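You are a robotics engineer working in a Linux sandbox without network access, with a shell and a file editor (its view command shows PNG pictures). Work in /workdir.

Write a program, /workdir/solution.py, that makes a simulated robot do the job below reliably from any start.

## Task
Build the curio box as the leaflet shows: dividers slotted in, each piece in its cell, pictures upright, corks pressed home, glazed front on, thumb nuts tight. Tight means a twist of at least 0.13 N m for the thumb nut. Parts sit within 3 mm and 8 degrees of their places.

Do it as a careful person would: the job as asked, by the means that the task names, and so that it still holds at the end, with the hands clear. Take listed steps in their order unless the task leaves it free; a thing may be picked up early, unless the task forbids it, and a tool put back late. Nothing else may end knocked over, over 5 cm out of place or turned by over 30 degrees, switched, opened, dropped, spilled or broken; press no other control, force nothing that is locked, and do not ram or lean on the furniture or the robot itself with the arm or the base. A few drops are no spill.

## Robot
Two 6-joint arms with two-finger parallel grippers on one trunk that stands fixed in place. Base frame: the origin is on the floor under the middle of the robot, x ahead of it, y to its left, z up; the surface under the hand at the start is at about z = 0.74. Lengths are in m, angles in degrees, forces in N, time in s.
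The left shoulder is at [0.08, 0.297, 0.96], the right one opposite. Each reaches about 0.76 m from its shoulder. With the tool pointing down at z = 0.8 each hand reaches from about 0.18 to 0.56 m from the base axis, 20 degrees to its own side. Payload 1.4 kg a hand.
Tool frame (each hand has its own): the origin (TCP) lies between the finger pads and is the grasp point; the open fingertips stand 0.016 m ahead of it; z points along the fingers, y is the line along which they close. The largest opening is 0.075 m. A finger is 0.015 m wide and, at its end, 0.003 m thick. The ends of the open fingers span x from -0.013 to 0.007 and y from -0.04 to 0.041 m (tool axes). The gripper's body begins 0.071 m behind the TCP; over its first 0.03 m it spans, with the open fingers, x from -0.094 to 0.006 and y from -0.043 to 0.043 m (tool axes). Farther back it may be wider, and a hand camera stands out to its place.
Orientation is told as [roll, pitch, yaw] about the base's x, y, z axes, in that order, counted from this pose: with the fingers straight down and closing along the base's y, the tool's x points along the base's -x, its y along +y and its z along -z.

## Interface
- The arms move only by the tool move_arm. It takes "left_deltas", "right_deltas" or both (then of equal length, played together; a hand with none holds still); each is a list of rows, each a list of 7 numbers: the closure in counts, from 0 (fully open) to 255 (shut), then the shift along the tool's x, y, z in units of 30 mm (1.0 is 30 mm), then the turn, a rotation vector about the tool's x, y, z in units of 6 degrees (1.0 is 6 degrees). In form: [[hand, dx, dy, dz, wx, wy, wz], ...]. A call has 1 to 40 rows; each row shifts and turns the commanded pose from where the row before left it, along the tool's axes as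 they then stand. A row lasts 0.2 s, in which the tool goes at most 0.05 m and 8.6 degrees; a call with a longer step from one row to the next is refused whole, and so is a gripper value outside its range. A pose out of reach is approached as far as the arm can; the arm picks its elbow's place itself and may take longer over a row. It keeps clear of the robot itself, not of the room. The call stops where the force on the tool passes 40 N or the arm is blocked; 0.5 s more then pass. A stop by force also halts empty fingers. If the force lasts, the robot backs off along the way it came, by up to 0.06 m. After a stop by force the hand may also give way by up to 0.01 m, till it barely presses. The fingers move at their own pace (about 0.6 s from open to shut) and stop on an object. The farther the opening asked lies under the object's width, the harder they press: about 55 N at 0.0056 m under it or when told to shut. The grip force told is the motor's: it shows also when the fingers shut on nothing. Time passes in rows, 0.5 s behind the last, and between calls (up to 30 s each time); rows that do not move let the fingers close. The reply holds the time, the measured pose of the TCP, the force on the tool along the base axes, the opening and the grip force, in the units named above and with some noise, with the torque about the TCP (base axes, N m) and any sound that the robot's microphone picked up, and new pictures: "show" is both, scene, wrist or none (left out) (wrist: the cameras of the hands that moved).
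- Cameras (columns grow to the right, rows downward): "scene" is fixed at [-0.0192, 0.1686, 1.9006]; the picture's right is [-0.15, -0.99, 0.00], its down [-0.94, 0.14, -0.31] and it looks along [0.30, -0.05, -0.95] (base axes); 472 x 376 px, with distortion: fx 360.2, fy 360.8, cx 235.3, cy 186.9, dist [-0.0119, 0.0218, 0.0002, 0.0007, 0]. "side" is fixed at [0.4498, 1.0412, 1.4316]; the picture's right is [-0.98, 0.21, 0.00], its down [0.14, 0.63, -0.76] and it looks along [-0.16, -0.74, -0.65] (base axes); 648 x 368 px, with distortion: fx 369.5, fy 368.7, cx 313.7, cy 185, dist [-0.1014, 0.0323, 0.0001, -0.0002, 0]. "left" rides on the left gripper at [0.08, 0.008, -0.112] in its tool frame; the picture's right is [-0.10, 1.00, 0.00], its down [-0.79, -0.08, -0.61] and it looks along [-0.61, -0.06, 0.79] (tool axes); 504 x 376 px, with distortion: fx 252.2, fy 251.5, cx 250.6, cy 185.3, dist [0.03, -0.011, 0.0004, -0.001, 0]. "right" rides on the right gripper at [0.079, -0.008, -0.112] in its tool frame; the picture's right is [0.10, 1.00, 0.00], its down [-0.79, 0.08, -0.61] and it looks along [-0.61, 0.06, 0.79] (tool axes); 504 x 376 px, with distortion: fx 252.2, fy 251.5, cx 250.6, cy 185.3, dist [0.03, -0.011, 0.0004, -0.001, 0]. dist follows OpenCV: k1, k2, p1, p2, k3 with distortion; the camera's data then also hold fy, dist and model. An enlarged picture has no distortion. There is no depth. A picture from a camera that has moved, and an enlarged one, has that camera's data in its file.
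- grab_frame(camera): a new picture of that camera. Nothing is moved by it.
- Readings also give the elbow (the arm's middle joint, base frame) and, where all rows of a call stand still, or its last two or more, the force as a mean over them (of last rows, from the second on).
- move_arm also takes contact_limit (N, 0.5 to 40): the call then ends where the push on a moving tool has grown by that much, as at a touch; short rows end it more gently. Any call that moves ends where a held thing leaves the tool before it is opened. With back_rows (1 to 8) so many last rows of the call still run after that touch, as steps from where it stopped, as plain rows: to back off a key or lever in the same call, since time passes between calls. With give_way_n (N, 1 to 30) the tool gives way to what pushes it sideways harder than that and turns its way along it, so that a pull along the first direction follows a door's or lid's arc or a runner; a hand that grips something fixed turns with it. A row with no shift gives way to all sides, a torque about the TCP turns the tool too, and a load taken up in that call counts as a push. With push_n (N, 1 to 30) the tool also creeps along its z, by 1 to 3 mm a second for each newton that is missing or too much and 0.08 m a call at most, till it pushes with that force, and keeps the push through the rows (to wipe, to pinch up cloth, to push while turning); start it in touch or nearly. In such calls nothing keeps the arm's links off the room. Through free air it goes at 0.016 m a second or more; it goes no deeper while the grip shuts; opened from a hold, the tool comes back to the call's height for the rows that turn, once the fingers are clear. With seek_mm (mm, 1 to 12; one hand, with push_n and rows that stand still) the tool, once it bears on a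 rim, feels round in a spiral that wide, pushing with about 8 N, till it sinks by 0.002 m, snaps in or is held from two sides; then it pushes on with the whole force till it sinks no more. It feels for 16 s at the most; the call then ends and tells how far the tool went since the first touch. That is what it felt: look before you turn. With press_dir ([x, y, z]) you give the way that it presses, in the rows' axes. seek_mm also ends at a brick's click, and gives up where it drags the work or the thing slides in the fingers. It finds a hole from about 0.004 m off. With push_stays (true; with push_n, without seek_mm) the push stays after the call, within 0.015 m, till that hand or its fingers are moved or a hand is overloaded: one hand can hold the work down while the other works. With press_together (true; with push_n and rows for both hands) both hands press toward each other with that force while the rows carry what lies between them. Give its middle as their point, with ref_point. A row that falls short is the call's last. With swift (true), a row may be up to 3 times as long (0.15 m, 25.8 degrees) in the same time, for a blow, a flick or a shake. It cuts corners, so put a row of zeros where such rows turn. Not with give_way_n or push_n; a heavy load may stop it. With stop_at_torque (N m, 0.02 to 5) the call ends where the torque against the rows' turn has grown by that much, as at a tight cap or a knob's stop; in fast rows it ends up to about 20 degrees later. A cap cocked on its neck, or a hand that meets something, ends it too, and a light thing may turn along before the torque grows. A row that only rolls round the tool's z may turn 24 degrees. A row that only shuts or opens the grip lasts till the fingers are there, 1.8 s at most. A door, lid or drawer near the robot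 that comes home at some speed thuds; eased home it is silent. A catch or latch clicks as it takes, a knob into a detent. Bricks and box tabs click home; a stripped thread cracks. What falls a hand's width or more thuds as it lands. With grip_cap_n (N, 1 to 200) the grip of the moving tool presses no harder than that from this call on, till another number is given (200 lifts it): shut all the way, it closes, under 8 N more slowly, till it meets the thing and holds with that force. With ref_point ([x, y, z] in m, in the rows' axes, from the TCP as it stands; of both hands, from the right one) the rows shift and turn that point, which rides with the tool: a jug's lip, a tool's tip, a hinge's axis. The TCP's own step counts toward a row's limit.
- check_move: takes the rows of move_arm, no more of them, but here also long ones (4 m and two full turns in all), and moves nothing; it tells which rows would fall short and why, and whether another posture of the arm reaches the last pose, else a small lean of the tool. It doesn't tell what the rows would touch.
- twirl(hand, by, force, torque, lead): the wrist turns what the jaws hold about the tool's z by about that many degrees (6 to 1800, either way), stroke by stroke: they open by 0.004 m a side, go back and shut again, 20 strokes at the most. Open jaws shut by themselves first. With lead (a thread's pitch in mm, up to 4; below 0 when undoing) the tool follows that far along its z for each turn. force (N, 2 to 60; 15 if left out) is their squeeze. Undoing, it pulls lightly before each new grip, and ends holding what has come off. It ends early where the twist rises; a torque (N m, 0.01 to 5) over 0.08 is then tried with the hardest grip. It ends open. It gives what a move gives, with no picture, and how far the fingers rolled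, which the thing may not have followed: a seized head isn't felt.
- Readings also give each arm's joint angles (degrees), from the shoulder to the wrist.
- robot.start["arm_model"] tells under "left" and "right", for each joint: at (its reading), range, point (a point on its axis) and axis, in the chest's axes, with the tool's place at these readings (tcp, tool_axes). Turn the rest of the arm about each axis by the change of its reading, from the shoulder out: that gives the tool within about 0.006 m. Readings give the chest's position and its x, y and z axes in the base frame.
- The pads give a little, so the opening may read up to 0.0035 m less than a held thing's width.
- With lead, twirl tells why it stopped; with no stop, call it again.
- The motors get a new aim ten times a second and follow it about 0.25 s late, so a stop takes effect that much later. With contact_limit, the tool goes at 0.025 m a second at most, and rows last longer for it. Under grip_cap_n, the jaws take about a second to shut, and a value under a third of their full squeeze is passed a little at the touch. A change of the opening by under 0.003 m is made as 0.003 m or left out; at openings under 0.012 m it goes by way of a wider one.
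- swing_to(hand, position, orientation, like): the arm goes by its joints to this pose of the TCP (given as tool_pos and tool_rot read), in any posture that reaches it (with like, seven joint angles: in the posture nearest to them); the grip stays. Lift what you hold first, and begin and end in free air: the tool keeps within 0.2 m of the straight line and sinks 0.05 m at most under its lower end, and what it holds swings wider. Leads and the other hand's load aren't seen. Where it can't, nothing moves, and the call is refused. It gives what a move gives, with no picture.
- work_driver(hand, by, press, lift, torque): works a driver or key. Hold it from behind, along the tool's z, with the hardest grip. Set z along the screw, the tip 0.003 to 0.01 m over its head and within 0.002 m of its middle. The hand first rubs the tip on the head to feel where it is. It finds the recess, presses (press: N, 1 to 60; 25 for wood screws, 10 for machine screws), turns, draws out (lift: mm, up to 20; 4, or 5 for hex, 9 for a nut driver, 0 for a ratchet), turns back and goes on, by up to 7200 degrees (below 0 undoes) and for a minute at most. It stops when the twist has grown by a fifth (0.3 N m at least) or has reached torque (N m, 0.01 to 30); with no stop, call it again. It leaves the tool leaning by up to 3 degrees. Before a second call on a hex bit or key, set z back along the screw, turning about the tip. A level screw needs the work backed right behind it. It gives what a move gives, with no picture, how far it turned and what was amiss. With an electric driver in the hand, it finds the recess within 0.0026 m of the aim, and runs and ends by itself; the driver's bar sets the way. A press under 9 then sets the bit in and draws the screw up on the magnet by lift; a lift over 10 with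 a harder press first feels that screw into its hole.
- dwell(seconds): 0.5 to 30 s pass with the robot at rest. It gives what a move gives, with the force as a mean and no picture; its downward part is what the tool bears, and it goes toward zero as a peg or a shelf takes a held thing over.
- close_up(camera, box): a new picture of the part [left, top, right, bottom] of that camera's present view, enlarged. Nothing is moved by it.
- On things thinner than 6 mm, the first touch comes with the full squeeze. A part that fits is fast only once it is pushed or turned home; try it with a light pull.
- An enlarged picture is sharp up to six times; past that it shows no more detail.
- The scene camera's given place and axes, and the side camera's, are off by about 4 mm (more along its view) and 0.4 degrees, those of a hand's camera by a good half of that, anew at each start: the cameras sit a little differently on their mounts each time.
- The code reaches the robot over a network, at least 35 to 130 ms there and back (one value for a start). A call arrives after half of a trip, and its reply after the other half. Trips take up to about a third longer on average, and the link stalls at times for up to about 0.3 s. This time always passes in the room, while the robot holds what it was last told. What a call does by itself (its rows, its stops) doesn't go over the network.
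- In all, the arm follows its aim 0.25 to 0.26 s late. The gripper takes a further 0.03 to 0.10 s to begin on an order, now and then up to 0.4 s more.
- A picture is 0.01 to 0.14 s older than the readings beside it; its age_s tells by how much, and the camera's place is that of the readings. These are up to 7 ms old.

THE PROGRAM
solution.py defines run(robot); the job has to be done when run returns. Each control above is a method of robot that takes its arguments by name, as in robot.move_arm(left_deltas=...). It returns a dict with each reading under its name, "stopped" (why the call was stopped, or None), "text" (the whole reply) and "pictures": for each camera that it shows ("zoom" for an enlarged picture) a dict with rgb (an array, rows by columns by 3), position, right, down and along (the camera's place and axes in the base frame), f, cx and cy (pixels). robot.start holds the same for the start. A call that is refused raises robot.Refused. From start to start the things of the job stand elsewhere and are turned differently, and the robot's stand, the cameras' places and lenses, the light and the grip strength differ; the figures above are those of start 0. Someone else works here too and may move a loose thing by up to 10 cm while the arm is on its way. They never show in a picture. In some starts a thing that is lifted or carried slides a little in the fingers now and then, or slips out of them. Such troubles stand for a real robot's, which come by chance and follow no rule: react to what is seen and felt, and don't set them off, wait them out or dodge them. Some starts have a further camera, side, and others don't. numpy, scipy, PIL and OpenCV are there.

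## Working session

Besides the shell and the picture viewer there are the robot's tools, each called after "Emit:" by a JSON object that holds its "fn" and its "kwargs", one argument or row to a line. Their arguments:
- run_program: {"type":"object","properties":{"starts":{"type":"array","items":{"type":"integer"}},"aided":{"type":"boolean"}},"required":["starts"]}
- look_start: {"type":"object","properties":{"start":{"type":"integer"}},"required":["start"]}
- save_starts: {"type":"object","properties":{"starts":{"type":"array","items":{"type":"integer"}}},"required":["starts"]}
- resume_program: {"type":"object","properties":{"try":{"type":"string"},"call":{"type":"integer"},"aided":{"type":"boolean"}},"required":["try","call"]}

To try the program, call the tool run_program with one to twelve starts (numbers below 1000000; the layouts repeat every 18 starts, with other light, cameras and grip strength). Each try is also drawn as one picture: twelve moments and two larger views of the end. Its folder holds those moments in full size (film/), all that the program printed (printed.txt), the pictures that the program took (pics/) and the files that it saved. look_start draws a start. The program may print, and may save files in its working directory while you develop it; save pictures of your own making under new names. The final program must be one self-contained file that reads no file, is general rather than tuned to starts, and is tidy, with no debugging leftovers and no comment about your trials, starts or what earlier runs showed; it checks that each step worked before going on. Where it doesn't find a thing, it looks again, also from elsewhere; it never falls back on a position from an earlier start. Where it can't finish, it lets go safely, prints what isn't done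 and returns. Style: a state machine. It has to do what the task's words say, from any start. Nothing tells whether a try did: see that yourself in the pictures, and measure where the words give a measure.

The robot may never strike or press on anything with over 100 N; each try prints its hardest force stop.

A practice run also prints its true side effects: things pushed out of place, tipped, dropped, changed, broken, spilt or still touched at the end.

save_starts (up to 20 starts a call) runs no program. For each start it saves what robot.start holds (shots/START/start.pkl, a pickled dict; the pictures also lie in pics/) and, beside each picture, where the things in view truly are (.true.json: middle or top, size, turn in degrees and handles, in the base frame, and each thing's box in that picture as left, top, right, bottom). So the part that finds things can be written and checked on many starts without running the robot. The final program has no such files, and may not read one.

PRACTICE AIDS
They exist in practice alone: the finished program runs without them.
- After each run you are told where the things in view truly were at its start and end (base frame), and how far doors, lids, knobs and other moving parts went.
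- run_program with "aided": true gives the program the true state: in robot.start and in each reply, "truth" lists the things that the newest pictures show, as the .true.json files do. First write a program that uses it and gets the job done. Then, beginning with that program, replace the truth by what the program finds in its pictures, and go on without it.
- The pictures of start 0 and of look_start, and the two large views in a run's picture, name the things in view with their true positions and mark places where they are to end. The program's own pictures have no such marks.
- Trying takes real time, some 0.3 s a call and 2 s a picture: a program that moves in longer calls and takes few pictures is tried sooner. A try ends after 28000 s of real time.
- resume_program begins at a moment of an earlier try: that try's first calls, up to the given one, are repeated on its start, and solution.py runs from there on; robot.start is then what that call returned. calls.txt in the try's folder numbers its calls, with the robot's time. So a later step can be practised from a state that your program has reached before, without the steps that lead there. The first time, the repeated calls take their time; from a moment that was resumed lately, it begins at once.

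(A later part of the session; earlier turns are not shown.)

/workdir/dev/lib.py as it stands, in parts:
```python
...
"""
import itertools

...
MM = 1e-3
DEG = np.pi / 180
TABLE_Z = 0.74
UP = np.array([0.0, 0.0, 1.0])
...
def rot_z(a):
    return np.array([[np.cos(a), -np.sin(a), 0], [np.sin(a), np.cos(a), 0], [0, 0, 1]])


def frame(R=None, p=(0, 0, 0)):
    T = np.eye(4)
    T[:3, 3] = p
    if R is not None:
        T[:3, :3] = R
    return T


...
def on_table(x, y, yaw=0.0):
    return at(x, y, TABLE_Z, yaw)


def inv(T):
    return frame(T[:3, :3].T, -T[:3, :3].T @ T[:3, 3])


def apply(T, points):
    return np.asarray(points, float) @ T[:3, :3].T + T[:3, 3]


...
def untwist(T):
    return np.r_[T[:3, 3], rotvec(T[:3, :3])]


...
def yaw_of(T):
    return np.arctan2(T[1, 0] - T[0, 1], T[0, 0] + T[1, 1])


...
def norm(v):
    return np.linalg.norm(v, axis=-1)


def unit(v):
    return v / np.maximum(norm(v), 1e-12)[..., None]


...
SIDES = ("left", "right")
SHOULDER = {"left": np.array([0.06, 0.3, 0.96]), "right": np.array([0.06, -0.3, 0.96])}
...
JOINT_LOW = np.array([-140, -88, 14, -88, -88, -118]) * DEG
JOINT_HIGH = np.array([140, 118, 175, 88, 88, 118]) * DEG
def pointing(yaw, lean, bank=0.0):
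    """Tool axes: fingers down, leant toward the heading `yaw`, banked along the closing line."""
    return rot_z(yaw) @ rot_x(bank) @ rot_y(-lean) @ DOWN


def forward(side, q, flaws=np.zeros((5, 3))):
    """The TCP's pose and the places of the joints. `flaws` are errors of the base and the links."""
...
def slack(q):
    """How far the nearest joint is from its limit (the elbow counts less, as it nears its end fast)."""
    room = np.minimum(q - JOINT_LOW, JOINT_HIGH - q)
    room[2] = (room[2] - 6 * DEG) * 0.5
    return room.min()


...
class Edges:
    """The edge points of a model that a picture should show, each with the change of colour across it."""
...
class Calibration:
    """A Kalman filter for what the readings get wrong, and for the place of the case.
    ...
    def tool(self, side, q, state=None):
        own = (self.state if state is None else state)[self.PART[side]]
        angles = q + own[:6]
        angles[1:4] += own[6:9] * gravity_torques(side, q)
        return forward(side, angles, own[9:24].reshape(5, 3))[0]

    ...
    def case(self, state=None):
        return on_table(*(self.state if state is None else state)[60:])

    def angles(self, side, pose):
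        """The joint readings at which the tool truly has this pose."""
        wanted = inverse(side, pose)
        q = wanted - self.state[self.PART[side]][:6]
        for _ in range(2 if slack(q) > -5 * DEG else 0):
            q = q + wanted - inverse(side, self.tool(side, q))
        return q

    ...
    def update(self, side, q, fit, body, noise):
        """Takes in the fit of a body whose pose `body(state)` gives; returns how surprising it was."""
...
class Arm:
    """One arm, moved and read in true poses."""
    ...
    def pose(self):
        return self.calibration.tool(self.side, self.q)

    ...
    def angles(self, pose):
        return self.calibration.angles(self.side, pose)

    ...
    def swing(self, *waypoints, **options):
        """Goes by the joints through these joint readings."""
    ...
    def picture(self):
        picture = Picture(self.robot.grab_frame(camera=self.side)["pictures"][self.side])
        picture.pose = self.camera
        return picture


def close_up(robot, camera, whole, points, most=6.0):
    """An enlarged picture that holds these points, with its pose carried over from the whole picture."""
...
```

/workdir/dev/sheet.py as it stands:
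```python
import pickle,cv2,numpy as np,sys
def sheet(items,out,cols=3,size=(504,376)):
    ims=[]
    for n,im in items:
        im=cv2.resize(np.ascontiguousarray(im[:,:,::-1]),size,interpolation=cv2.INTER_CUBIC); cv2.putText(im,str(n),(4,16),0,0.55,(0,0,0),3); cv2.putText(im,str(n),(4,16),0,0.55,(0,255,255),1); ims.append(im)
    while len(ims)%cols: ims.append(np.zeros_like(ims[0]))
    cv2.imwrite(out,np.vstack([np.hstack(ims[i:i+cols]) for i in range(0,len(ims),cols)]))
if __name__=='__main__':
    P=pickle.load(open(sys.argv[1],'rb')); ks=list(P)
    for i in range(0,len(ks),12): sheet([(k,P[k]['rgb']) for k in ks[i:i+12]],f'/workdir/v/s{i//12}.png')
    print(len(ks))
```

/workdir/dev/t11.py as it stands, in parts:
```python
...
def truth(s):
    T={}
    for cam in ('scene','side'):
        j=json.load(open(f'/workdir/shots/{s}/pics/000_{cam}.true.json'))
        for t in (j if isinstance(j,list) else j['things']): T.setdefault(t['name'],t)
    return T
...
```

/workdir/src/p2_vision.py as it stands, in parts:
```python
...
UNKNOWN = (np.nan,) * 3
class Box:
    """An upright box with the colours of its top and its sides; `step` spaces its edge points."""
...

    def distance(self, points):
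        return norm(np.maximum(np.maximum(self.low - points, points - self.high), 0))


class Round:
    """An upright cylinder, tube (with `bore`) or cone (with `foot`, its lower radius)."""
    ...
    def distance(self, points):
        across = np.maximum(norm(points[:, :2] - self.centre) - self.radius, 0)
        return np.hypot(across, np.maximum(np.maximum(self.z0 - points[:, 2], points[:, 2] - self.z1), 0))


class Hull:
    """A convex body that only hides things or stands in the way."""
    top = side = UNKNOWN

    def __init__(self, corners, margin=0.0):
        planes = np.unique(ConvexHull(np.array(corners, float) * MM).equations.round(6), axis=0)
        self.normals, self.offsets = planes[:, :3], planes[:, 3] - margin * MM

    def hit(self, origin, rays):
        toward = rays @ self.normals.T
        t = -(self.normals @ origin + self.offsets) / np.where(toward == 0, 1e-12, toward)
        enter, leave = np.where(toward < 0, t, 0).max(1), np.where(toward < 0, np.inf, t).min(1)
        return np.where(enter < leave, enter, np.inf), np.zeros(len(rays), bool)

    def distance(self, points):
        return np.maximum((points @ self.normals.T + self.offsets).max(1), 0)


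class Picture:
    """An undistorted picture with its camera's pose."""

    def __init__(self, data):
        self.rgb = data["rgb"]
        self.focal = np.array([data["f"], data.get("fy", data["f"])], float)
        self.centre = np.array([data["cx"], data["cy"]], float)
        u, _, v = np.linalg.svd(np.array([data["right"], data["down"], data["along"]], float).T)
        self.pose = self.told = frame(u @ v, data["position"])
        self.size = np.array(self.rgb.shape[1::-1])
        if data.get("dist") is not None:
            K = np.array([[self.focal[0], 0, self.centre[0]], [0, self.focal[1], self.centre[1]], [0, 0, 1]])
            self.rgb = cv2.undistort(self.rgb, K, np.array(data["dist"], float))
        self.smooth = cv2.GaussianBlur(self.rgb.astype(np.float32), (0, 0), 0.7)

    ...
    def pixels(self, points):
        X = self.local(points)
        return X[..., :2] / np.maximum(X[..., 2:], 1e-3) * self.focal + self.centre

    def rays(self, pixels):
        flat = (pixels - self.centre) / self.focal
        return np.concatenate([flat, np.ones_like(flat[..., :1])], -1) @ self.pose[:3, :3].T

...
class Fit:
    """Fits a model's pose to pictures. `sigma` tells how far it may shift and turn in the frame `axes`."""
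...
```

View /workdir/v/s0.png

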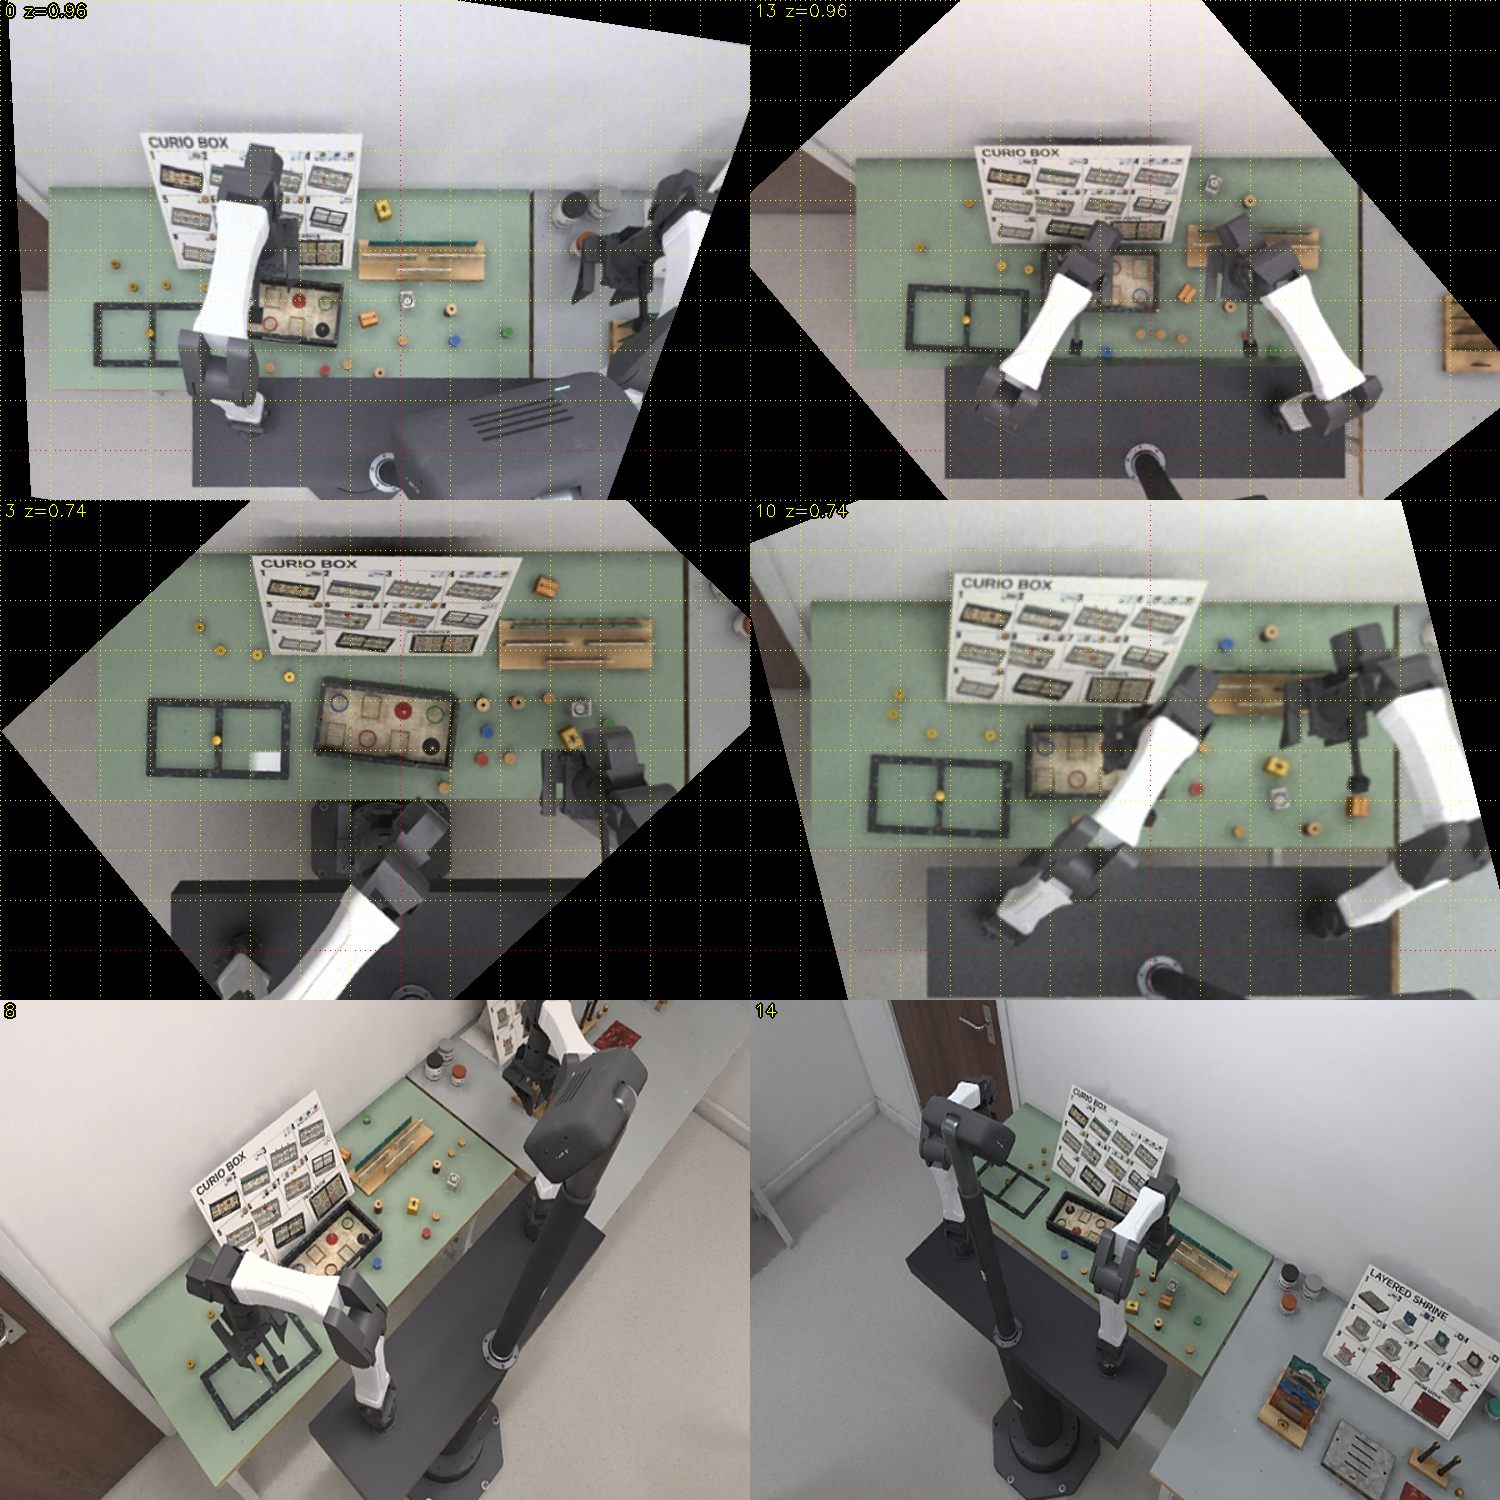

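```bash
cd /workdir; python3 - <<'E'
s=open('src/p2_vision.py').read()
s=s.replace('''    def distance(self, points):
        return norm(np.maximum(np.maximum(self.low - points, points - self.high), 0))
''','''    def corners(self):
        return np.array(list(itertools.product(*zip(self.low, self.high))))
''')
s=s.replace('''    def distance(self, points):
        across = np.maximum(norm(points[:, :2] - self.centre) - self.radius, 0)
        return np.hypot(across, np.maximum(np.maximum(self.z0 - points[:, 2], points[:, 2] - self.z1), 0))
''','''    def corners(self):
        return np.array([[*(self.centre + r * np.array([np.cos(a), np.sin(a)])), z]
                         for r, z in ((self.foot, self.z0), (self.radius, self.z1))
                         for a in np.arange(16) * np.pi / 8])
''')
a=s.index('class Hull:'); b=s.index('class Picture:')
s=s[:a]+'''class Hull:
    """The convex body round some corners."""

    def __init__(self, corners, colour=UNKNOWN, step=3 * MM):
        self.hull = ConvexHull(np.array(corners, float) * MM)
        planes = np.unique(self.hull.equations.round(6), axis=0)
        self.normals, self.offsets = planes[:, :3], planes[:, 3]
        self.top = self.side = colour
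        self.step = step

    def hit(self, origin, rays):
        toward = rays @ self.normals.T
        t = -(self.normals @ origin + self.offsets) / np.where(toward == 0, 1e-12, toward)
        enter, leave = np.where(toward < 0, t, 0).max(1), np.where(toward < 0, np.inf, t).min(1)
        return np.where(enter < leave, enter, np.inf), np.zeros(len(rays), bool)

    def edges(self, eye=None):
        points, ways, hull = [], [], self.hull
        for face, neighbours in enumerate(hull.neighbors):
            for k, other in enumerate(neighbours):
                if other > face and hull.equations[face, :3] @ hull.equations[other, :3] < 0.95:
                    a, b = hull.points[np.delete(hull.simplices[face], k)]
                    count = int(norm(b - a) / self.step) + 1
                    points.append(a + (b - a) * (np.arange(count)[:, None] + 0.5) / count)
                    ways.append(np.tile(unit(b - a), (count, 1)))
        return np.vstack(points), np.vstack(ways)

    def corners(self):
        return self.hull.points


'''+s[b:]
open('src/p2_vision.py','w').write(s)
E
cat > src/p3_models.py <<'E'


# ---------------------------------------------------------------------------------------------
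# Models, in millimetres, each with its origin under its middle

MAT, DARK, SHADE, PAPER = (150, 178, 150), (65, 62, 70), (28, 27, 30), (205, 190, 160)
BRASS, WOOD, FINGER = (215, 165, 45), (215, 165, 105), (58, 58, 60)
PIGMENT = {"blue": (60, 100, 190), "red": (185, 60, 55), "green": (70, 160, 60)}
THREAD = {"red": (160, 45, 50), "black": (55, 52, 58)}
PAINT = {"watch": (225, 225, 225), "bee": (240, 205, 75), "fish": (235, 150, 70)}
CELLS = {"blue jar": (-96, 32), "bee block": (-32, 32), "red reel": (32, 32), "green jar": (96, 32),
         "watch block": (-96, -32), "red jar": (-32, -32), "fish block": (32, -32), "black reel": (96, -32)}
STUDS = [(-131, -67), (131, 67), (131, -67), (-131, 67)]
FLOOR, RIM, STUD_TOP = 5.2, 41.0, 57.5


def dim(colour, share=0.55):
    return tuple(share * np.array(colour))


def slab(x, y, z0, z1, top, side, middle=(0, 0), step=6 * MM):
    return Box((middle[0] - x / 2, middle[1] - y / 2, z0), (middle[0] + x / 2, middle[1] + y / 2, z1), top, side, step)


def fence(outer, inner, z0, z1, top, side, middle=(0, 0)):
    bars = []
    for sign in (-1, 1):
        x, y = np.add(middle, sign * np.add(outer, inner) / 4)
        bars += [slab(outer[0], (outer[1] - inner[1]) / 2, z0, z1, top, side, (middle[0], y)),
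                 slab((outer[0] - inner[0]) / 2, outer[1], z0, z1, top, side, (x, middle[1]))]
    return bars


def case_model():
    solids = [slab(253, 125, 0, FLOOR, PAPER, SHADE)] + fence((271, 143), (253, 125), 0, RIM, DARK, SHADE)
    solids += [Round(x, y, 2.5, RIM, STUD_TOP - 2.5, BRASS, dim(BRASS, 0.9), count=8) for x, y in STUDS]
    for name, (x, y) in CELLS.items():
        variety, kind = name.split()
        if kind == "jar":
            solids += [Round(x, y, 18, FLOOR, 10, PIGMENT[variety], dim(PIGMENT[variety]), bore=14.6)]
        elif kind == "reel":
            solids += [Round(x, y, 17.7, FLOOR, FLOOR + 0.3, THREAD[variety], THREAD[variety]),
                       Round(x, y, 3.45, FLOOR, 26.5, (215, 175, 130), (130, 95, 60), count=8)]
        else:
            solids += fence((38.2, 48.2), (31.2, 41.2), FLOOR, 10, (190, 145, 105), (50, 35, 20), (x, y))
    return solids


def finger_models(width, colour=UNKNOWN, margin=0.0):
    """Both fingers in the tool frame. A section gives z, the far edge's x and the thickness."""
    sections = [(16, -7, 2), (-6, -27, 4.5), (-38, -59, 16), (-56, -92, 25), (-71, -92, 25)]
    return [Hull([(x, sign * (width / MM / 2 + y), z + margin) for z, far, thick in sections[first:last]
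                  for x in (6 + margin, far - margin) for y in (-margin, thick + margin)], colour)
            for sign in (-1, 1) for first, last in ((0, 2), (1, 3), (2, 5))]


def block_hull(xs, ys, zs, step=12 * MM):
    return Hull(list(itertools.product(xs, ys, zs)), step=step)


PALM = block_hull((-97, 9), (-48, 48), (-101, -64))
WRIST = block_hull((-90, -10), (-35, 35), (-200, -101))
CAMERA = block_hull((68, 106), (-24, 24), (-142, -102), step=8 * MM)
CASE = case_model()
TABLE = (on_table(0, 0), [Box((-500, -1500, -30), (1500, 1500, 0), MAT, MAT)])
LEAFLET = [Hull([(x, y, z) for y in (-210, 210) for x, z in ((0, 0), (152, 264), (160, 0))], (240, 240, 240), 8 * MM)]
E
cat > src/p5_space.py <<'E'


# ---------------------------------------------------------------------------------------------
# Free space

class Terrain:
    """A height map of what stands on the table, widened by several margins."""
    MARGINS = (1, 2, 4, 7, 12)
    ORIGIN, SHAPE = np.array([0.0, -0.8]), (1000, 1700)

    def __init__(self, bodies, leaflet):
        heights = np.zeros(self.SHAPE, np.uint8)
        footprints = [apply(pose, solid.corners()) for pose, solids in bodies for solid in solids]
        footprints += [apply(leaflet, block_hull((x, 200), (-215, 215), (0, (x + 4) * 1.73)).corners())
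                       for x in range(0, 150, 4)]
        for corners in sorted(footprints, key=lambda corners: corners[:, 2].max()):
            outline = cv2.convexHull(np.round((corners[:, :2] - self.ORIGIN)[:, ::-1] / MM * 8).astype(np.int32))
            cv2.fillConvexPoly(heights, outline, min((corners[:, 2].max() - TABLE_Z) / MM / 2 + 0.5, 255), shift=3)
        heights[:165, 370:1230] = 80
        heights[int(leaflet[0, 3] / MM) + 190:] = 255
        self.maps = [cv2.dilate(heights, cv2.getStructuringElement(cv2.MORPH_ELLIPSE, (2 * m + 1, 2 * m + 1)))
                     for m in self.MARGINS]

    def clearance(self, points, least=0):
        """The widest margin, in mm, by which all points stay beside what is higher than they are."""
        i, j = np.clip(np.round((points[:, :2] - self.ORIGIN) / MM), 0, np.subtract(self.SHAPE, 1)).astype(int).T
        height = (points[:, 2] - TABLE_Z) / MM / 2
        for margin, heights in list(zip(self.MARGINS, self.maps))[::-1]:
            if margin >= least and (height > heights[i, j]).all():
                return margin
        return 0


@functools.lru_cache(maxsize=None)
def hand_points(width_mm):
    """Points on the hand in the tool frame; those far from the fingertips stand out by a margin."""
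    fingers = finger_models(width_mm * MM)
    points = [hull.edges()[0] for hull in fingers] + [hull.corners() for hull in fingers]
    for share in (0.33, 0.67):
        points += [np.linspace([6, y * (width_mm / 2 + 2), 16], [-27 * share, y * (width_mm / 2 + 4.5), -6], 8) * MM
                   for y in (-1, 1)]
    points += [part for hull in (PALM, WRIST, CAMERA) for part in (hull.edges()[0], hull.corners())]
    return np.vstack(points)


def arm_points(side, q):
    """Points under the forearm and the wrist."""
    places = forward(side, q)[1]
    spine = np.vstack([np.linspace(places[2], places[3], 6), places[4]])
    return (spine[:, None] + 0.035 * np.array([[1, 0, -1], [-1, 0, -1], [0, 1, -1], [0, -1, -1]])).reshape(-1, 3)


def plan_swing(arm, goal, terrain, load=np.zeros((0, 3))):
    """Joint waypoints from where the arm is to `goal`, drawn back as far as it takes to pass freely."""
    points = np.vstack([hand_points(int(arm.width / MM))[::3], load])

    def free(a, b):
        count = int(np.abs(b - a).max() / (3 * DEG)) + 2
        for k in range(1, count):
            q = a + (b - a) * k / count
            room = 15 * MM * min(1.0, np.abs(q - arm.q).max() / (12 * DEG), np.abs(q - goal).max() / (12 * DEG))
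            world = np.vstack([apply(arm.calibration.tool(arm.side, q), points), arm_points(arm.side, q)])
            if not terrain.clearance(world - UP * room, least=12 if room > 14 * MM else 2):
                return False
        return True

    def drawn_back(q, angle):
        return np.clip(q + angle * DEG * np.array([0, -1, 0.45, 0.4, 0, 0]), JOINT_LOW + 0.1, JOINT_HIGH - 0.1)

    routes = [[]]
    for angle in (12, 24, 40, 60):
        routes += [[drawn_back((arm.q + goal) / 2, angle)], [drawn_back(arm.q, angle), drawn_back(goal, angle)]]
    for route in routes:
        if all(free(a, b) for a, b in zip([arm.q] + route, route + [goal])):
            return route + [goal]
    return None


def looking_at(arm, point, axes, distance, row=-0.25):
    """The tool pose with these axes that shows the point over the fingertips."""
    mount = arm.calibration.mounts[arm.side]
    return frame(axes, point - axes @ apply(mount, np.array([0, row, 1]) * distance))


def bearing(side, point):
    return np.arctan2(point[1] - SHOULDER[side][1], point[0] - SHOULDER[side][0])
E
sed -i 's/^import itertools/import functools\nimport itertools/' src/p1_geometry.py
cat > exp/common.py <<'E'


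import pickle, time, sys
np.set_printoptions(precision=1,suppress=True,linewidth=200)
def dump(p,**kw): return dict(rgb=p.rgb,pose=p.pose,told=p.told,focal=p.focal,centre=p.centre,**kw)
def mmdeg(T):
    v=untwist(T); return np.r_[v[:3]/MM,v[3:]/DEG]
class X:
    def __init__(s,robot):
        s.robot=robot; s.cal=Calibration(); s.arms={k:Arm(robot,k,s.cal) for k in SIDES}; s.P={}
        s.truth={}
        for t in robot.start.get('truth',[]): s.truth.setdefault(t['name'],[]).append(t)
        s.log=open('log.txt','w',1)
    def say(s,*a): print(*a,file=s.log)
    def tp(s,name,i=0):
        t=s.truth[name][i]; return on_table(*t['centre'][:2],t['yaw']*DEG)
    def park(s,side):
        A=s.arms[side]; sg=1 if side=='left' else -1
        s.go(A,frame(pointing(sg*80*DEG,0),[.1,sg*.55,1.0]))
    def go(s,A,T,load=np.zeros((0,3))):
        way=plan_swing(A,A.angles(T),s.terrain,load)
        assert way is not None,'no way'
        return A.swing(*way)
    def setup(s):
        s.cal.state[60:]=*s.tp('black curio case')[:2,3],yaw_of(s.tp('black curio case')); s.cal.covariance[60:,60:]=np.diag([.0004,.0004,.005])**2
        c=s.cal.case(); s.leaflet=on_table(c[0,3]+.1,c[1,3]+.075)
        s.extra=[]; s.retile()
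    def retile(s): s.terrain=Terrain([(s.cal.case(),CASE)]+s.extra,s.leaflet)
    def hand(s,A,colour=UNKNOWN): return (A.pose,finger_models(A.width,colour,1.5)+[PALM])
    def free(s,A,T,least=7):
        q=A.angles(T); return slack(q)>4*DEG and s.terrain.clearance(np.vstack([apply(T,hand_points(75))-UP*.03,arm_points(A.side,q)]),least)
    def calibrate(s,side,n=7):
        A=s.arms[side]; c=s.cal.case(); b=bearing(side,c[:3,3]); views=[]
        for yaw,lean,bank,d,o in itertools.product((0,-35,35,-70,70),(20,0,40),(0,-20,20),(.22,.19,.26),(0,-.06,.06)):
            T=looking_at(A,apply(c,[o,0,.02]),pointing(b+yaw*DEG,lean*DEG,bank*DEG),d)
            if s.free(A,T,12): views.append((T,A.angles(T)))
        pick=[views[0]]
        while len(pick)<n: pick.append(max(views,key=lambda v:min(norm((v[1]-p[1])*[3,2,1.5,1,1,.6]) for p in pick)))
        for k,(T,q) in enumerate(pick):
            s.go(A,T); p=A.picture(); c=s.cal.case(); scen=[TABLE,s.hand(A)]
            sig=[.02,.02,.02,.1,.1,.1]; best=None
            for roll in (0,-3,3,-6,6) if k<3 else (0,):
                start=p.pose@frame(rot_z(roll*DEG))@inv(p.pose)@c
                f=Fit([p],start,CASE,scen,sig,axes=A.pose,reach=56 if k==0 else 24,rounds=(8,6,4,3,2,2))
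                if best is None or f.score>best.score: best=f
                if f.score>.75: break
            f=best; pre=mmdeg(inv(A.pose)@f.pose@inv(c)@A.pose)
            sur=s.cal.update(side,A.q,f,s.cal.case,[.4*MM]*3+[.1*DEG]*3) if f.score>.65 else -1
            p.pose=A.camera
            g=Fit([p],A.pose,finger_models(A.width,FINGER),[TABLE],[.004]*3+[.002]*3,reach=12 if k==0 else 0)
            pf=mmdeg(inv(A.pose)@g.pose); s.P[f'cal_{side}{k}']=dump(p,tool=A.pose,w=A.width,q=A.q)
            s.say(side,k,f'{f.score:.2f} {f.count} {sur:.1f}',pre,f'fing {g.score:.2f} {g.count}',pf[:3])
            if g.score>.5: q=A.q; s.cal.update(side,q,g,lambda st:s.cal.tool(side,q,st),[.3*MM]*3+[5*DEG]*3)
        own=s.cal.state[s.cal.PART[side]]; s.say(side,'off',own[:6]/DEG,'sag',own[6:9]/DEG*100,'mount',own[24:27]/MM,own[27:]/DEG)
    def survey(s):
        whole=Picture(s.robot.grab_frame(camera='scene')['pictures']['scene']); P={'scene':dump(whole)}
        u=whole.pixels(np.array([[x,y,.74] for x in (.14,.86) for y in (-.6,.8)]))
        lo,hi=np.clip(u.min(0),0,whole.size),np.clip(u.max(0),0,whole.size)
        a=whole.size/min(6,(whole.pose[2,3]-.74)/whole.focal[0]/.001); n=np.ceil((hi-lo-.15*a)/(.85*a)).astype(int)
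        for i,x in enumerate(np.linspace(lo[0],hi[0]-a[0],n[0])):
            for j,y in enumerate(np.linspace(lo[1],hi[1]-a[1],n[1])):
                r=whole.rays(np.array([[x+a[0]*k,y+a[1]*l] for k in (0,.5,1) for l in (0,.5,1)])); W=whole.pose[:3,3]+r*((.74-whole.pose[2,3])/r[:,2:])
                if ((W[:,0]>.14)&(W[:,0]<.86)&(W[:,1]>-.6)&(W[:,1]<.8)).any():
                    P[f't{i}{j}']=dump(Picture(s.robot.close_up(camera='scene',box=[int(x),int(y),int(x+a[0]),int(y+a[1])])['pictures']['zoom']))
        pickle.dump(P,open('survey.pkl','wb')); return P
    def save(s): pickle.dump(s.P,open('pics.pkl','wb'))
E
cat > exp/e2.py <<'E'
def run(robot):
    x=X(robot); x.setup()
    try:
        x.park('left'); x.park('right'); x.survey()
        def shots(A,name,c,size,views):
            c=np.array(c); b=bearing(A.side,c); k=0
            for yaw,lean,d in views:
                for more in (0,10,20,30):
                    T=looking_at(A,c,pointing(b+yaw*DEG,(lean+more)*DEG),d,-.32)
                    if x.free(A,T): break
                else: continue
                x.go(A,T); p=A.picture(); x.P[f'{name}_{k}']=dump(p,tool=A.pose)
                for j,(o,r) in enumerate(size):
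                    x.P[f'{name}_{k}z{j}']=dump(close_up(robot,A.side,p,c+o+np.array(list(itertools.product((-r,r),(-r,r),(-.015,.015))))),tool=A.pose)
                k+=1
        x.calibrate('right'); R=x.arms['right']; V=[(0,0,.18),(50,25,.17),(-50,10,.17)]; Z=[(0,.02)]
        for n in ('green pigment jar','red pigment jar','red cotton reel','cork stopper','watch picture block'):
            if n in x.truth and x.truth[n][0]['centre'][1]<.1: shots(R,n.split()[0]+n.split()[-1],x.truth[n][0]['centre'],Z,V)
        L=x.tp('long divider'); c=apply(L,[0,-.034,.02]) if L[0,1]>0 else apply(L,[0,.034,.02])
        shots(R,'rack',c,[([0,0,0],.03),([0,.13,0],.04),([0,-.13,0],.04)],[(0,10,.22),(70,10,.22),(-70,10,.22)])
        x.park('right'); x.calibrate('left'); A=x.arms['left']; F=x.tp('glazed front')
        shots(A,'front',apply(F,[0,0,.01]),[(0,.015),(F[:3,:3]@[.131,-.067,-.005],.015),(F[:3,:3]@[-.131,.067,-.005],.015)],[(0,5,.2),(50,25,.22),(-50,10,.22)])
        pickle.dump((x.truth,x.cal.state),open('truth.pkl','wb'))
    finally: x.save()
E
cat > dev/build.sh <<'E'
#!/bin/bash
cd /workdir; cat src/p*.py > dev/lib.py
cat dev/lib.py "$@" > solution.py
python3 -m py_compile solution.py
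E
dev/build.sh exp/common.py exp/e2.py; cd dev; python3 -c "
from lib import *
import time
t=time.time(); T=Terrain([(on_table(.4,.1,-1.57),CASE)],on_table(.5,.15)); print(time.time()-t, len(hand_points(75)))
t=time.time(); print(T.clearance(apply(frame(pointing(0,0),[.4,.1,.8]),hand_points(75))),time.time()-t)"
```

```text
0.02721548080444336 1280
12 0.0002200603485107422
```

Emit:
{"fn": "run_program", "kwargs": {
  "starts": [11,13],
  "aided": true
}}

```text
start 11: the program crashed; ended at 46 s after 44 calls; force stops 0; side effects: none; picture: runs/009_start11/film.png
truly, at the start (base frame, m): black curio case middle [0.384, 0.129, 0.769], turned -91.0 degrees; long divider middle [0.561, -0.233, 0.762], turned -89.0 degrees; short divider middle [0.526, -0.154, 0.762], turned -89.0 degrees; short divider middle [0.528, -0.314, 0.762], turned -89.0 degrees; short divider middle [0.493, -0.234, 0.762], turned -89.0 degrees; red pigment jar middle [0.263, 0.266, 0.751], turned -52.0 degrees; blue pigment jar middle [0.397, -0.352, 0.751], turned 60.0 degrees; green pigment jar middle [0.384, -0.082, 0.751], turned -3.0 degrees; red cotton reel middle [0.301, -0.177, 0.755], turned -61.0 degrees; black cotton reel middle [0.423, -0.294, 0.755], turned 72.0 degrees; fish picture block middle [0.435, -0.056, 0.753], turned -177.0 degrees; bee picture block middle [0.328, -0.247, 0.753], turned 150.0 degrees; watch picture block middle [0.266, 0.019, 0.753], turned -80.0 degrees; glazed front middle [0.318, 0.461, 0.753], turned -84.0 degrees; cork stopper middle [0.249, 0.17, 0.748], turned 129.0 degrees; cork stopper middle [0.383, -0.163, 0.748], turned -6.0 degrees
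truly, at the end (base frame, m): black curio case middle [0.384, 0.129, 0.769], turned -91.0 degrees; long divider middle [0.561, -0.233, 0.762], turned -89.0 degrees; short divider middle [0.526, -0.154, 0.762], turned -89.0 degrees; short divider middle [0.528, -0.314, 0.762], turned -89.0 degrees; short divider middle [0.493, -0.234, 0.762], turned -89.0 degrees; red pigment jar middle [0.263, 0.266, 0.751], turned -52.0 degrees; blue pigment jar middle [0.397, -0.352, 0.751], turned 60.0 degrees; green pigment jar middle [0.384, -0.082, 0.751], turned -3.0 degrees; red cotton reel middle [0.301, -0.177, 0.755], turned -61.0 degrees; black cotton reel middle [0.423, -0.294, 0.755], turned 72.0 degrees; fish picture block middle [0.435, -0.056, 0.753], turned -177.0 degrees; bee picture block middle [0.328, -0.247, 0.753], turned 150.0 degrees; watch picture block middle [0.266, 0.019, 0.753], turned -80.0 degrees; glazed front middle [0.318, 0.461, 0.753], turned -84.0 degrees; cork stopper middle [0.249, 0.17, 0.748], turned 129.0 degrees; cork stopper middle [0.383, -0.163, 0.748], turned -6.0 degrees
Traceback (most recent call last):
  File "solution.py", line 859, in run
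    if n in x.truth and x.truth[n][0]['centre'][1]<.1: shots(R,n.split()[0]+n.split()[-1],x.truth[n][0]['centre'],Z,V)
                                                       ~~~~~^^^^^^^^^^^^^^^^^^^^^^^^^^^^^^^^^^^^^^^^^^^^^^^^^^^^^^^^^^
  File "solution.py", line 853, in shots
    x.go(A,T); p=A.picture(); x.P[f'{name}_{k}']=dump(p,tool=A.pose)
    ~~~~^^^^^
  File "solution.py", line 797, in go
    assert way is not None,'no way'
           ^^^^^^^^^^^^^^^
AssertionError: no way

start 13: the program crashed; ended at 40 s after 38 calls; force stops 0; side effects: none; picture: runs/009_start13/film.png
truly, at the start (base frame, m): black curio case middle [0.356, 0.094, 0.769], turned 89.0 degrees; long divider middle [0.469, -0.264, 0.762], turned -91.0 degrees; short divider middle [0.437, -0.183, 0.762], turned -91.0 degrees; short divider middle [0.433, -0.343, 0.762], turned -91.0 degrees; short divider middle [0.401, -0.262, 0.762], turned -91.0 degrees; red pigment jar middle [0.227, -0.252, 0.751], turned -71.0 degrees; blue pigment jar middle [0.193, 0.077, 0.751], turned 59.0 degrees; green pigment jar middle [0.195, -0.312, 0.751], turned -144.0 degrees; red cotton reel middle [0.296, -0.207, 0.755], turned -125.0 degrees; black cotton reel middle [0.539, -0.253, 0.755], turned -1.0 degrees; fish picture block middle [0.326, -0.109, 0.753], turned 56.0 degrees; bee picture block middle [0.278, -0.329, 0.753], turned -49.0 degrees; watch picture block middle [0.579, -0.169, 0.753], turned 68.0 degrees; glazed front middle [0.267, 0.403, 0.753], turned -93.0 degrees; cork stopper middle [0.233, -0.049, 0.748], turned -78.0 degrees; cork stopper middle [0.224, -0.097, 0.748], turned 15.0 degrees
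truly, at the end (base frame, m): black curio case middle [0.356, 0.094, 0.769], turned 89.0 degrees; long divider middle [0.469, -0.264, 0.762], turned -91.0 degrees; short divider middle [0.437, -0.183, 0.762], turned -91.0 degrees; short divider middle [0.433, -0.343, 0.762], turned -91.0 degrees; short divider middle [0.401, -0.262, 0.762], turned -91.0 degrees; red pigment jar middle [0.227, -0.252, 0.751], turned -71.0 degrees; blue pigment jar middle [0.193, 0.077, 0.751], turned 59.0 degrees; green pigment jar middle [0.195, -0.312, 0.751], turned -144.0 degrees; red cotton reel middle [0.296, -0.207, 0.755], turned -125.0 degrees; black cotton reel middle [0.539, -0.253, 0.755], turned -1.0 degrees; fish picture block middle [0.326, -0.109, 0.753], turned 56.0 degrees; bee picture block middle [0.278, -0.329, 0.753], turned -49.0 degrees; watch picture block middle [0.579, -0.169, 0.753], turned 68.0 degrees; glazed front middle [0.267, 0.403, 0.753], turned -93.0 degrees; cork stopper middle [0.233, -0.049, 0.748], turned -78.0 degrees; cork stopper middle [0.224, -0.097, 0.748], turned 15.0 degrees
Traceback (most recent call last):
  File "solution.py", line 859, in run
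    if n in x.truth and x.truth[n][0]['centre'][1]<.1: shots(R,n.split()[0]+n.split()[-1],x.truth[n][0]['centre'],Z,V)
                                                       ~~~~~^^^^^^^^^^^^^^^^^^^^^^^^^^^^^^^^^^^^^^^^^^^^^^^^^^^^^^^^^^
  File "solution.py", line 853, in shots
    x.go(A,T); p=A.picture(); x.P[f'{name}_{k}']=dump(p,tool=A.pose)
    ~~~~^^^^^
  File "solution.py", line 797, in go
    assert way is not None,'no way'
           ^^^^^^^^^^^^^^^
AssertionError: no way
```

```bash
cd /workdir; cat runs/009_start11/log.txt runs/009_start13/log.txt; sed -i 's/least=12 if room > 14 \* MM else 2/least=7 if room > 14 * MM else 1/' src/p5_space.py; sed -i 's/if x.free(A,T): break/if x.free(A,T,12) and plan_swing(A,A.angles(T),x.terrain): break/' exp/e2.py; dev/build.sh exp/common.py exp/e2.py
```

```text
right 0 0.85 679 0.6 [-2.7  6.8  0.1 -0.1 -1.3  3.2] fing 0.41 138 [ 0.6 -1.7 -0.8]
right 1 0.85 571 0.8 [-3.2  0.9  0.3  0.4 -0.  -0.1] fing 0.74 81 [ 1.7  0.2 -2.3]
right 2 0.87 537 1.9 [ 2.3  3.4  2.4 -0.4 -0.1 -0.3] fing 0.61 69 [ 0.5 -0.6 -1.5]
right 3 0.88 665 1.7 [ 0.6 -0.5 -2.2 -0.1  0.7 -0.3] fing 0.27 136 [ 0.8  0.1 -0.1]
right 4 0.81 527 1.0 [-1.  -0.1  2.3  0.1 -0.2  0.1] fing 0.64 76 [ 0.5  0.3 -0.6]
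right 5 0.81 641 1.0 [-0.7  0.3 -0.1  0.2 -0.3  0. ] fing 0.38 130 [ 0.9  0.3 -0.5]
right 6 0.86 579 1.5 [-0.9 -0.  -0.5  0.   0.1  0.6] fing 0.47 76 [ 1.   0.1 -1.1]
right off [-0.8  0.1 -0.4  1.2 -0.1 -3.2] sag [  6.8   5.7 101.4] mount [0.9 1.  1.1] [0.1 0.1 0. ]
right 0 0.84 691 0.7 [ 3.3  1.1  0.3 -2.3  1.2 -2.7] fing 0.39 134 [3.1 3.5 1.2]
right 1 0.84 583 0.7 [2.8 0.6 0.2 0.3 0.2 0. ] fing 0.70 81 [ 2.7  1.5 -2.4]
right 2 0.88 536 1.9 [-2.5  1.5  1.8 -0.7  0.  -0.4] fing 0.46 123 [ 2.8  1.2 -3.6]
right 3 0.86 539 1.6 [ 0.6  0.7  2.7 -0.4 -0.2 -0.3] fing 0.61 71 [ 2.2  1.8 -1.8]
right 4 0.87 725 2.2 [-1.9  2.6 -0.6 -0.3  1.  -0.3] fing 0.26 214 [ 0.7 -0.   0.5]
right 5 0.79 759 1.0 [ 0.8 -0.  -0.6  0.1 -0.1  0.3] fing 0.51 82 [ 1.6  0.5 -2.3]
right 6 0.84 560 0.8 [ 0.1  0.1  0.  -0.4 -0.1 -0.2] fing 0.28 208 [ 1.7  0.4 -1.7]
right off [ 0.2 -0.2  0.  -0.8  1.9  2.9] sag [ 5.6  5.1 67.7] mount [-2.7  1.2  1.6] [ 0.  -0.3 -0. ]
```

Emit:
{"fn": "run_program", "kwargs": {
  "starts": [11],
  "aided": true
}}

```text
start 11: the program ran to its end; ended at 94 s after 89 calls; force stops 0; side effects: none; picture: runs/010_start11/film.png
truly, at the start (base frame, m): black curio case middle [0.384, 0.129, 0.769], turned -91.0 degrees; long divider middle [0.561, -0.233, 0.762], turned -89.0 degrees; short divider middle [0.526, -0.154, 0.762], turned -89.0 degrees; short divider middle [0.528, -0.314, 0.762], turned -89.0 degrees; short divider middle [0.493, -0.234, 0.762], turned -89.0 degrees; red pigment jar middle [0.263, 0.266, 0.751], turned -52.0 degrees; blue pigment jar middle [0.397, -0.352, 0.751], turned 60.0 degrees; green pigment jar middle [0.384, -0.082, 0.751], turned -3.0 degrees; red cotton reel middle [0.301, -0.177, 0.755],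 turned -61.0 degrees; black cotton reel middle [0.423, -0.294, 0.755], turned 72.0 degrees; fish picture block middle [0.435, -0.056, 0.753], turned -177.0 degrees; bee picture block middle [0.328, -0.247, 0.753], turned 150.0 degrees; watch picture block middle [0.266, 0.019, 0.753], turned -80.0 degrees; glazed front middle [0.318, 0.461, 0.753], turned -84.0 degrees; cork stopper middle [0.249, 0.17, 0.748], turned 129.0 degrees; cork stopper middle [0.383, -0.163, 0.748], turned -6.0 degrees
truly, at the end (base frame, m): black curio case middle [0.384, 0.129, 0.769], turned -91.0 degrees; long divider middle [0.561, -0.233, 0.762], turned -89.0 degrees; short divider middle [0.526, -0.154, 0.762], turned -89.0 degrees; short divider middle [0.528, -0.314, 0.762], turned -89.0 degrees; short divider middle [0.493, -0.234, 0.762], turned -89.0 degrees; red pigment jar middle [0.263, 0.266, 0.751], turned -52.0 degrees; blue pigment jar middle [0.397, -0.352, 0.751], turned 60.0 degrees; green pigment jar middle [0.384, -0.082, 0.751], turned -3.0 degrees; red cotton reel middle [0.301, -0.177, 0.755], turned -61.0 degrees; black cotton reel middle [0.423, -0.294, 0.755], turned 72.0 degrees; fish picture block middle [0.435, -0.056, 0.753], turned -177.0 degrees; bee picture block middle [0.328, -0.247, 0.753], turned 150.0 degrees; watch picture block middle [0.266, 0.019, 0.753], turned -80.0 degrees; glazed front middle [0.318, 0.461, 0.753], turned -84.0 degrees; cork stopper middle [0.249, 0.17, 0.748], turned 129.0 degrees; cork stopper middle [0.383, -0.163, 0.748], turned -6.0 degrees
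```

```bash
cd /workdir; cat > dev/tools.py <<'E'
import sys; sys.path.insert(0,'/workdir/dev')
from lib import *; import pickle,json,glob,time
from sheet import sheet
np.set_printoptions(precision=1,suppress=True,linewidth=200)
def mk(d):
    p=Picture.__new__(Picture); p.__dict__.update(d); p.size=np.array(p.rgb.shape[1::-1]); p.smooth=cv2.GaussianBlur(p.rgb.astype(np.float32),(0,0),.7); return p
def load(f): return {k:mk(v) for k,v in pickle.load(open(f,'rb')).items()}
def overlay(p,pose,solids,scen,k=1,im=None,col=(255,0,0)):
    im=cv2.resize(p.rgb,None,fx=k,fy=k,interpolation=cv2.INTER_CUBIC) if im is None else im
    e=Edges(p,pose,solids,scen)
    for u in (p.pixels(apply(pose,e.points))+.5)*k-.5: cv2.circle(im,(int(round(u[0]*8)),int(round(u[1]*8))),7,col,-1,cv2.LINE_AA,3)
    return im
def mmdeg(T):
    v=untwist(T); return np.r_[v[:3]/MM,v[3:]/DEG]
E
cd dev; python3 - <<'E'
from tools import *
P=load('../runs/010_start11/pics.pkl'); print([k for k in P if 'z' not in k])
ks=['greenjar_0z0','greenjar_1z0','redreel_0z0','corkstopper_0z0','corkstopper_1z0','rack_0z1','rack_1z1','rack_2z2','front_0z0','front_1z0','front_0z1','front_1z2']
sheet([(k,P[k].rgb) for k in ks if k in P],'../v/s0.png',4,(400,298))
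E
```

```text
['cal_right0', 'cal_right1', 'cal_right2', 'cal_right3', 'cal_right4', 'cal_right5', 'cal_right6', 'greenjar_0', 'greenjar_1', 'greenjar_2', 'redreel_0', 'redreel_1', 'rack_0', 'rack_1', 'rack_2', 'cal_left0', 'cal_left1', 'cal_left2', 'cal_left3', 'cal_left4', 'cal_left5', 'cal_left6', 'front_0', 'front_1', 'front_2']
```

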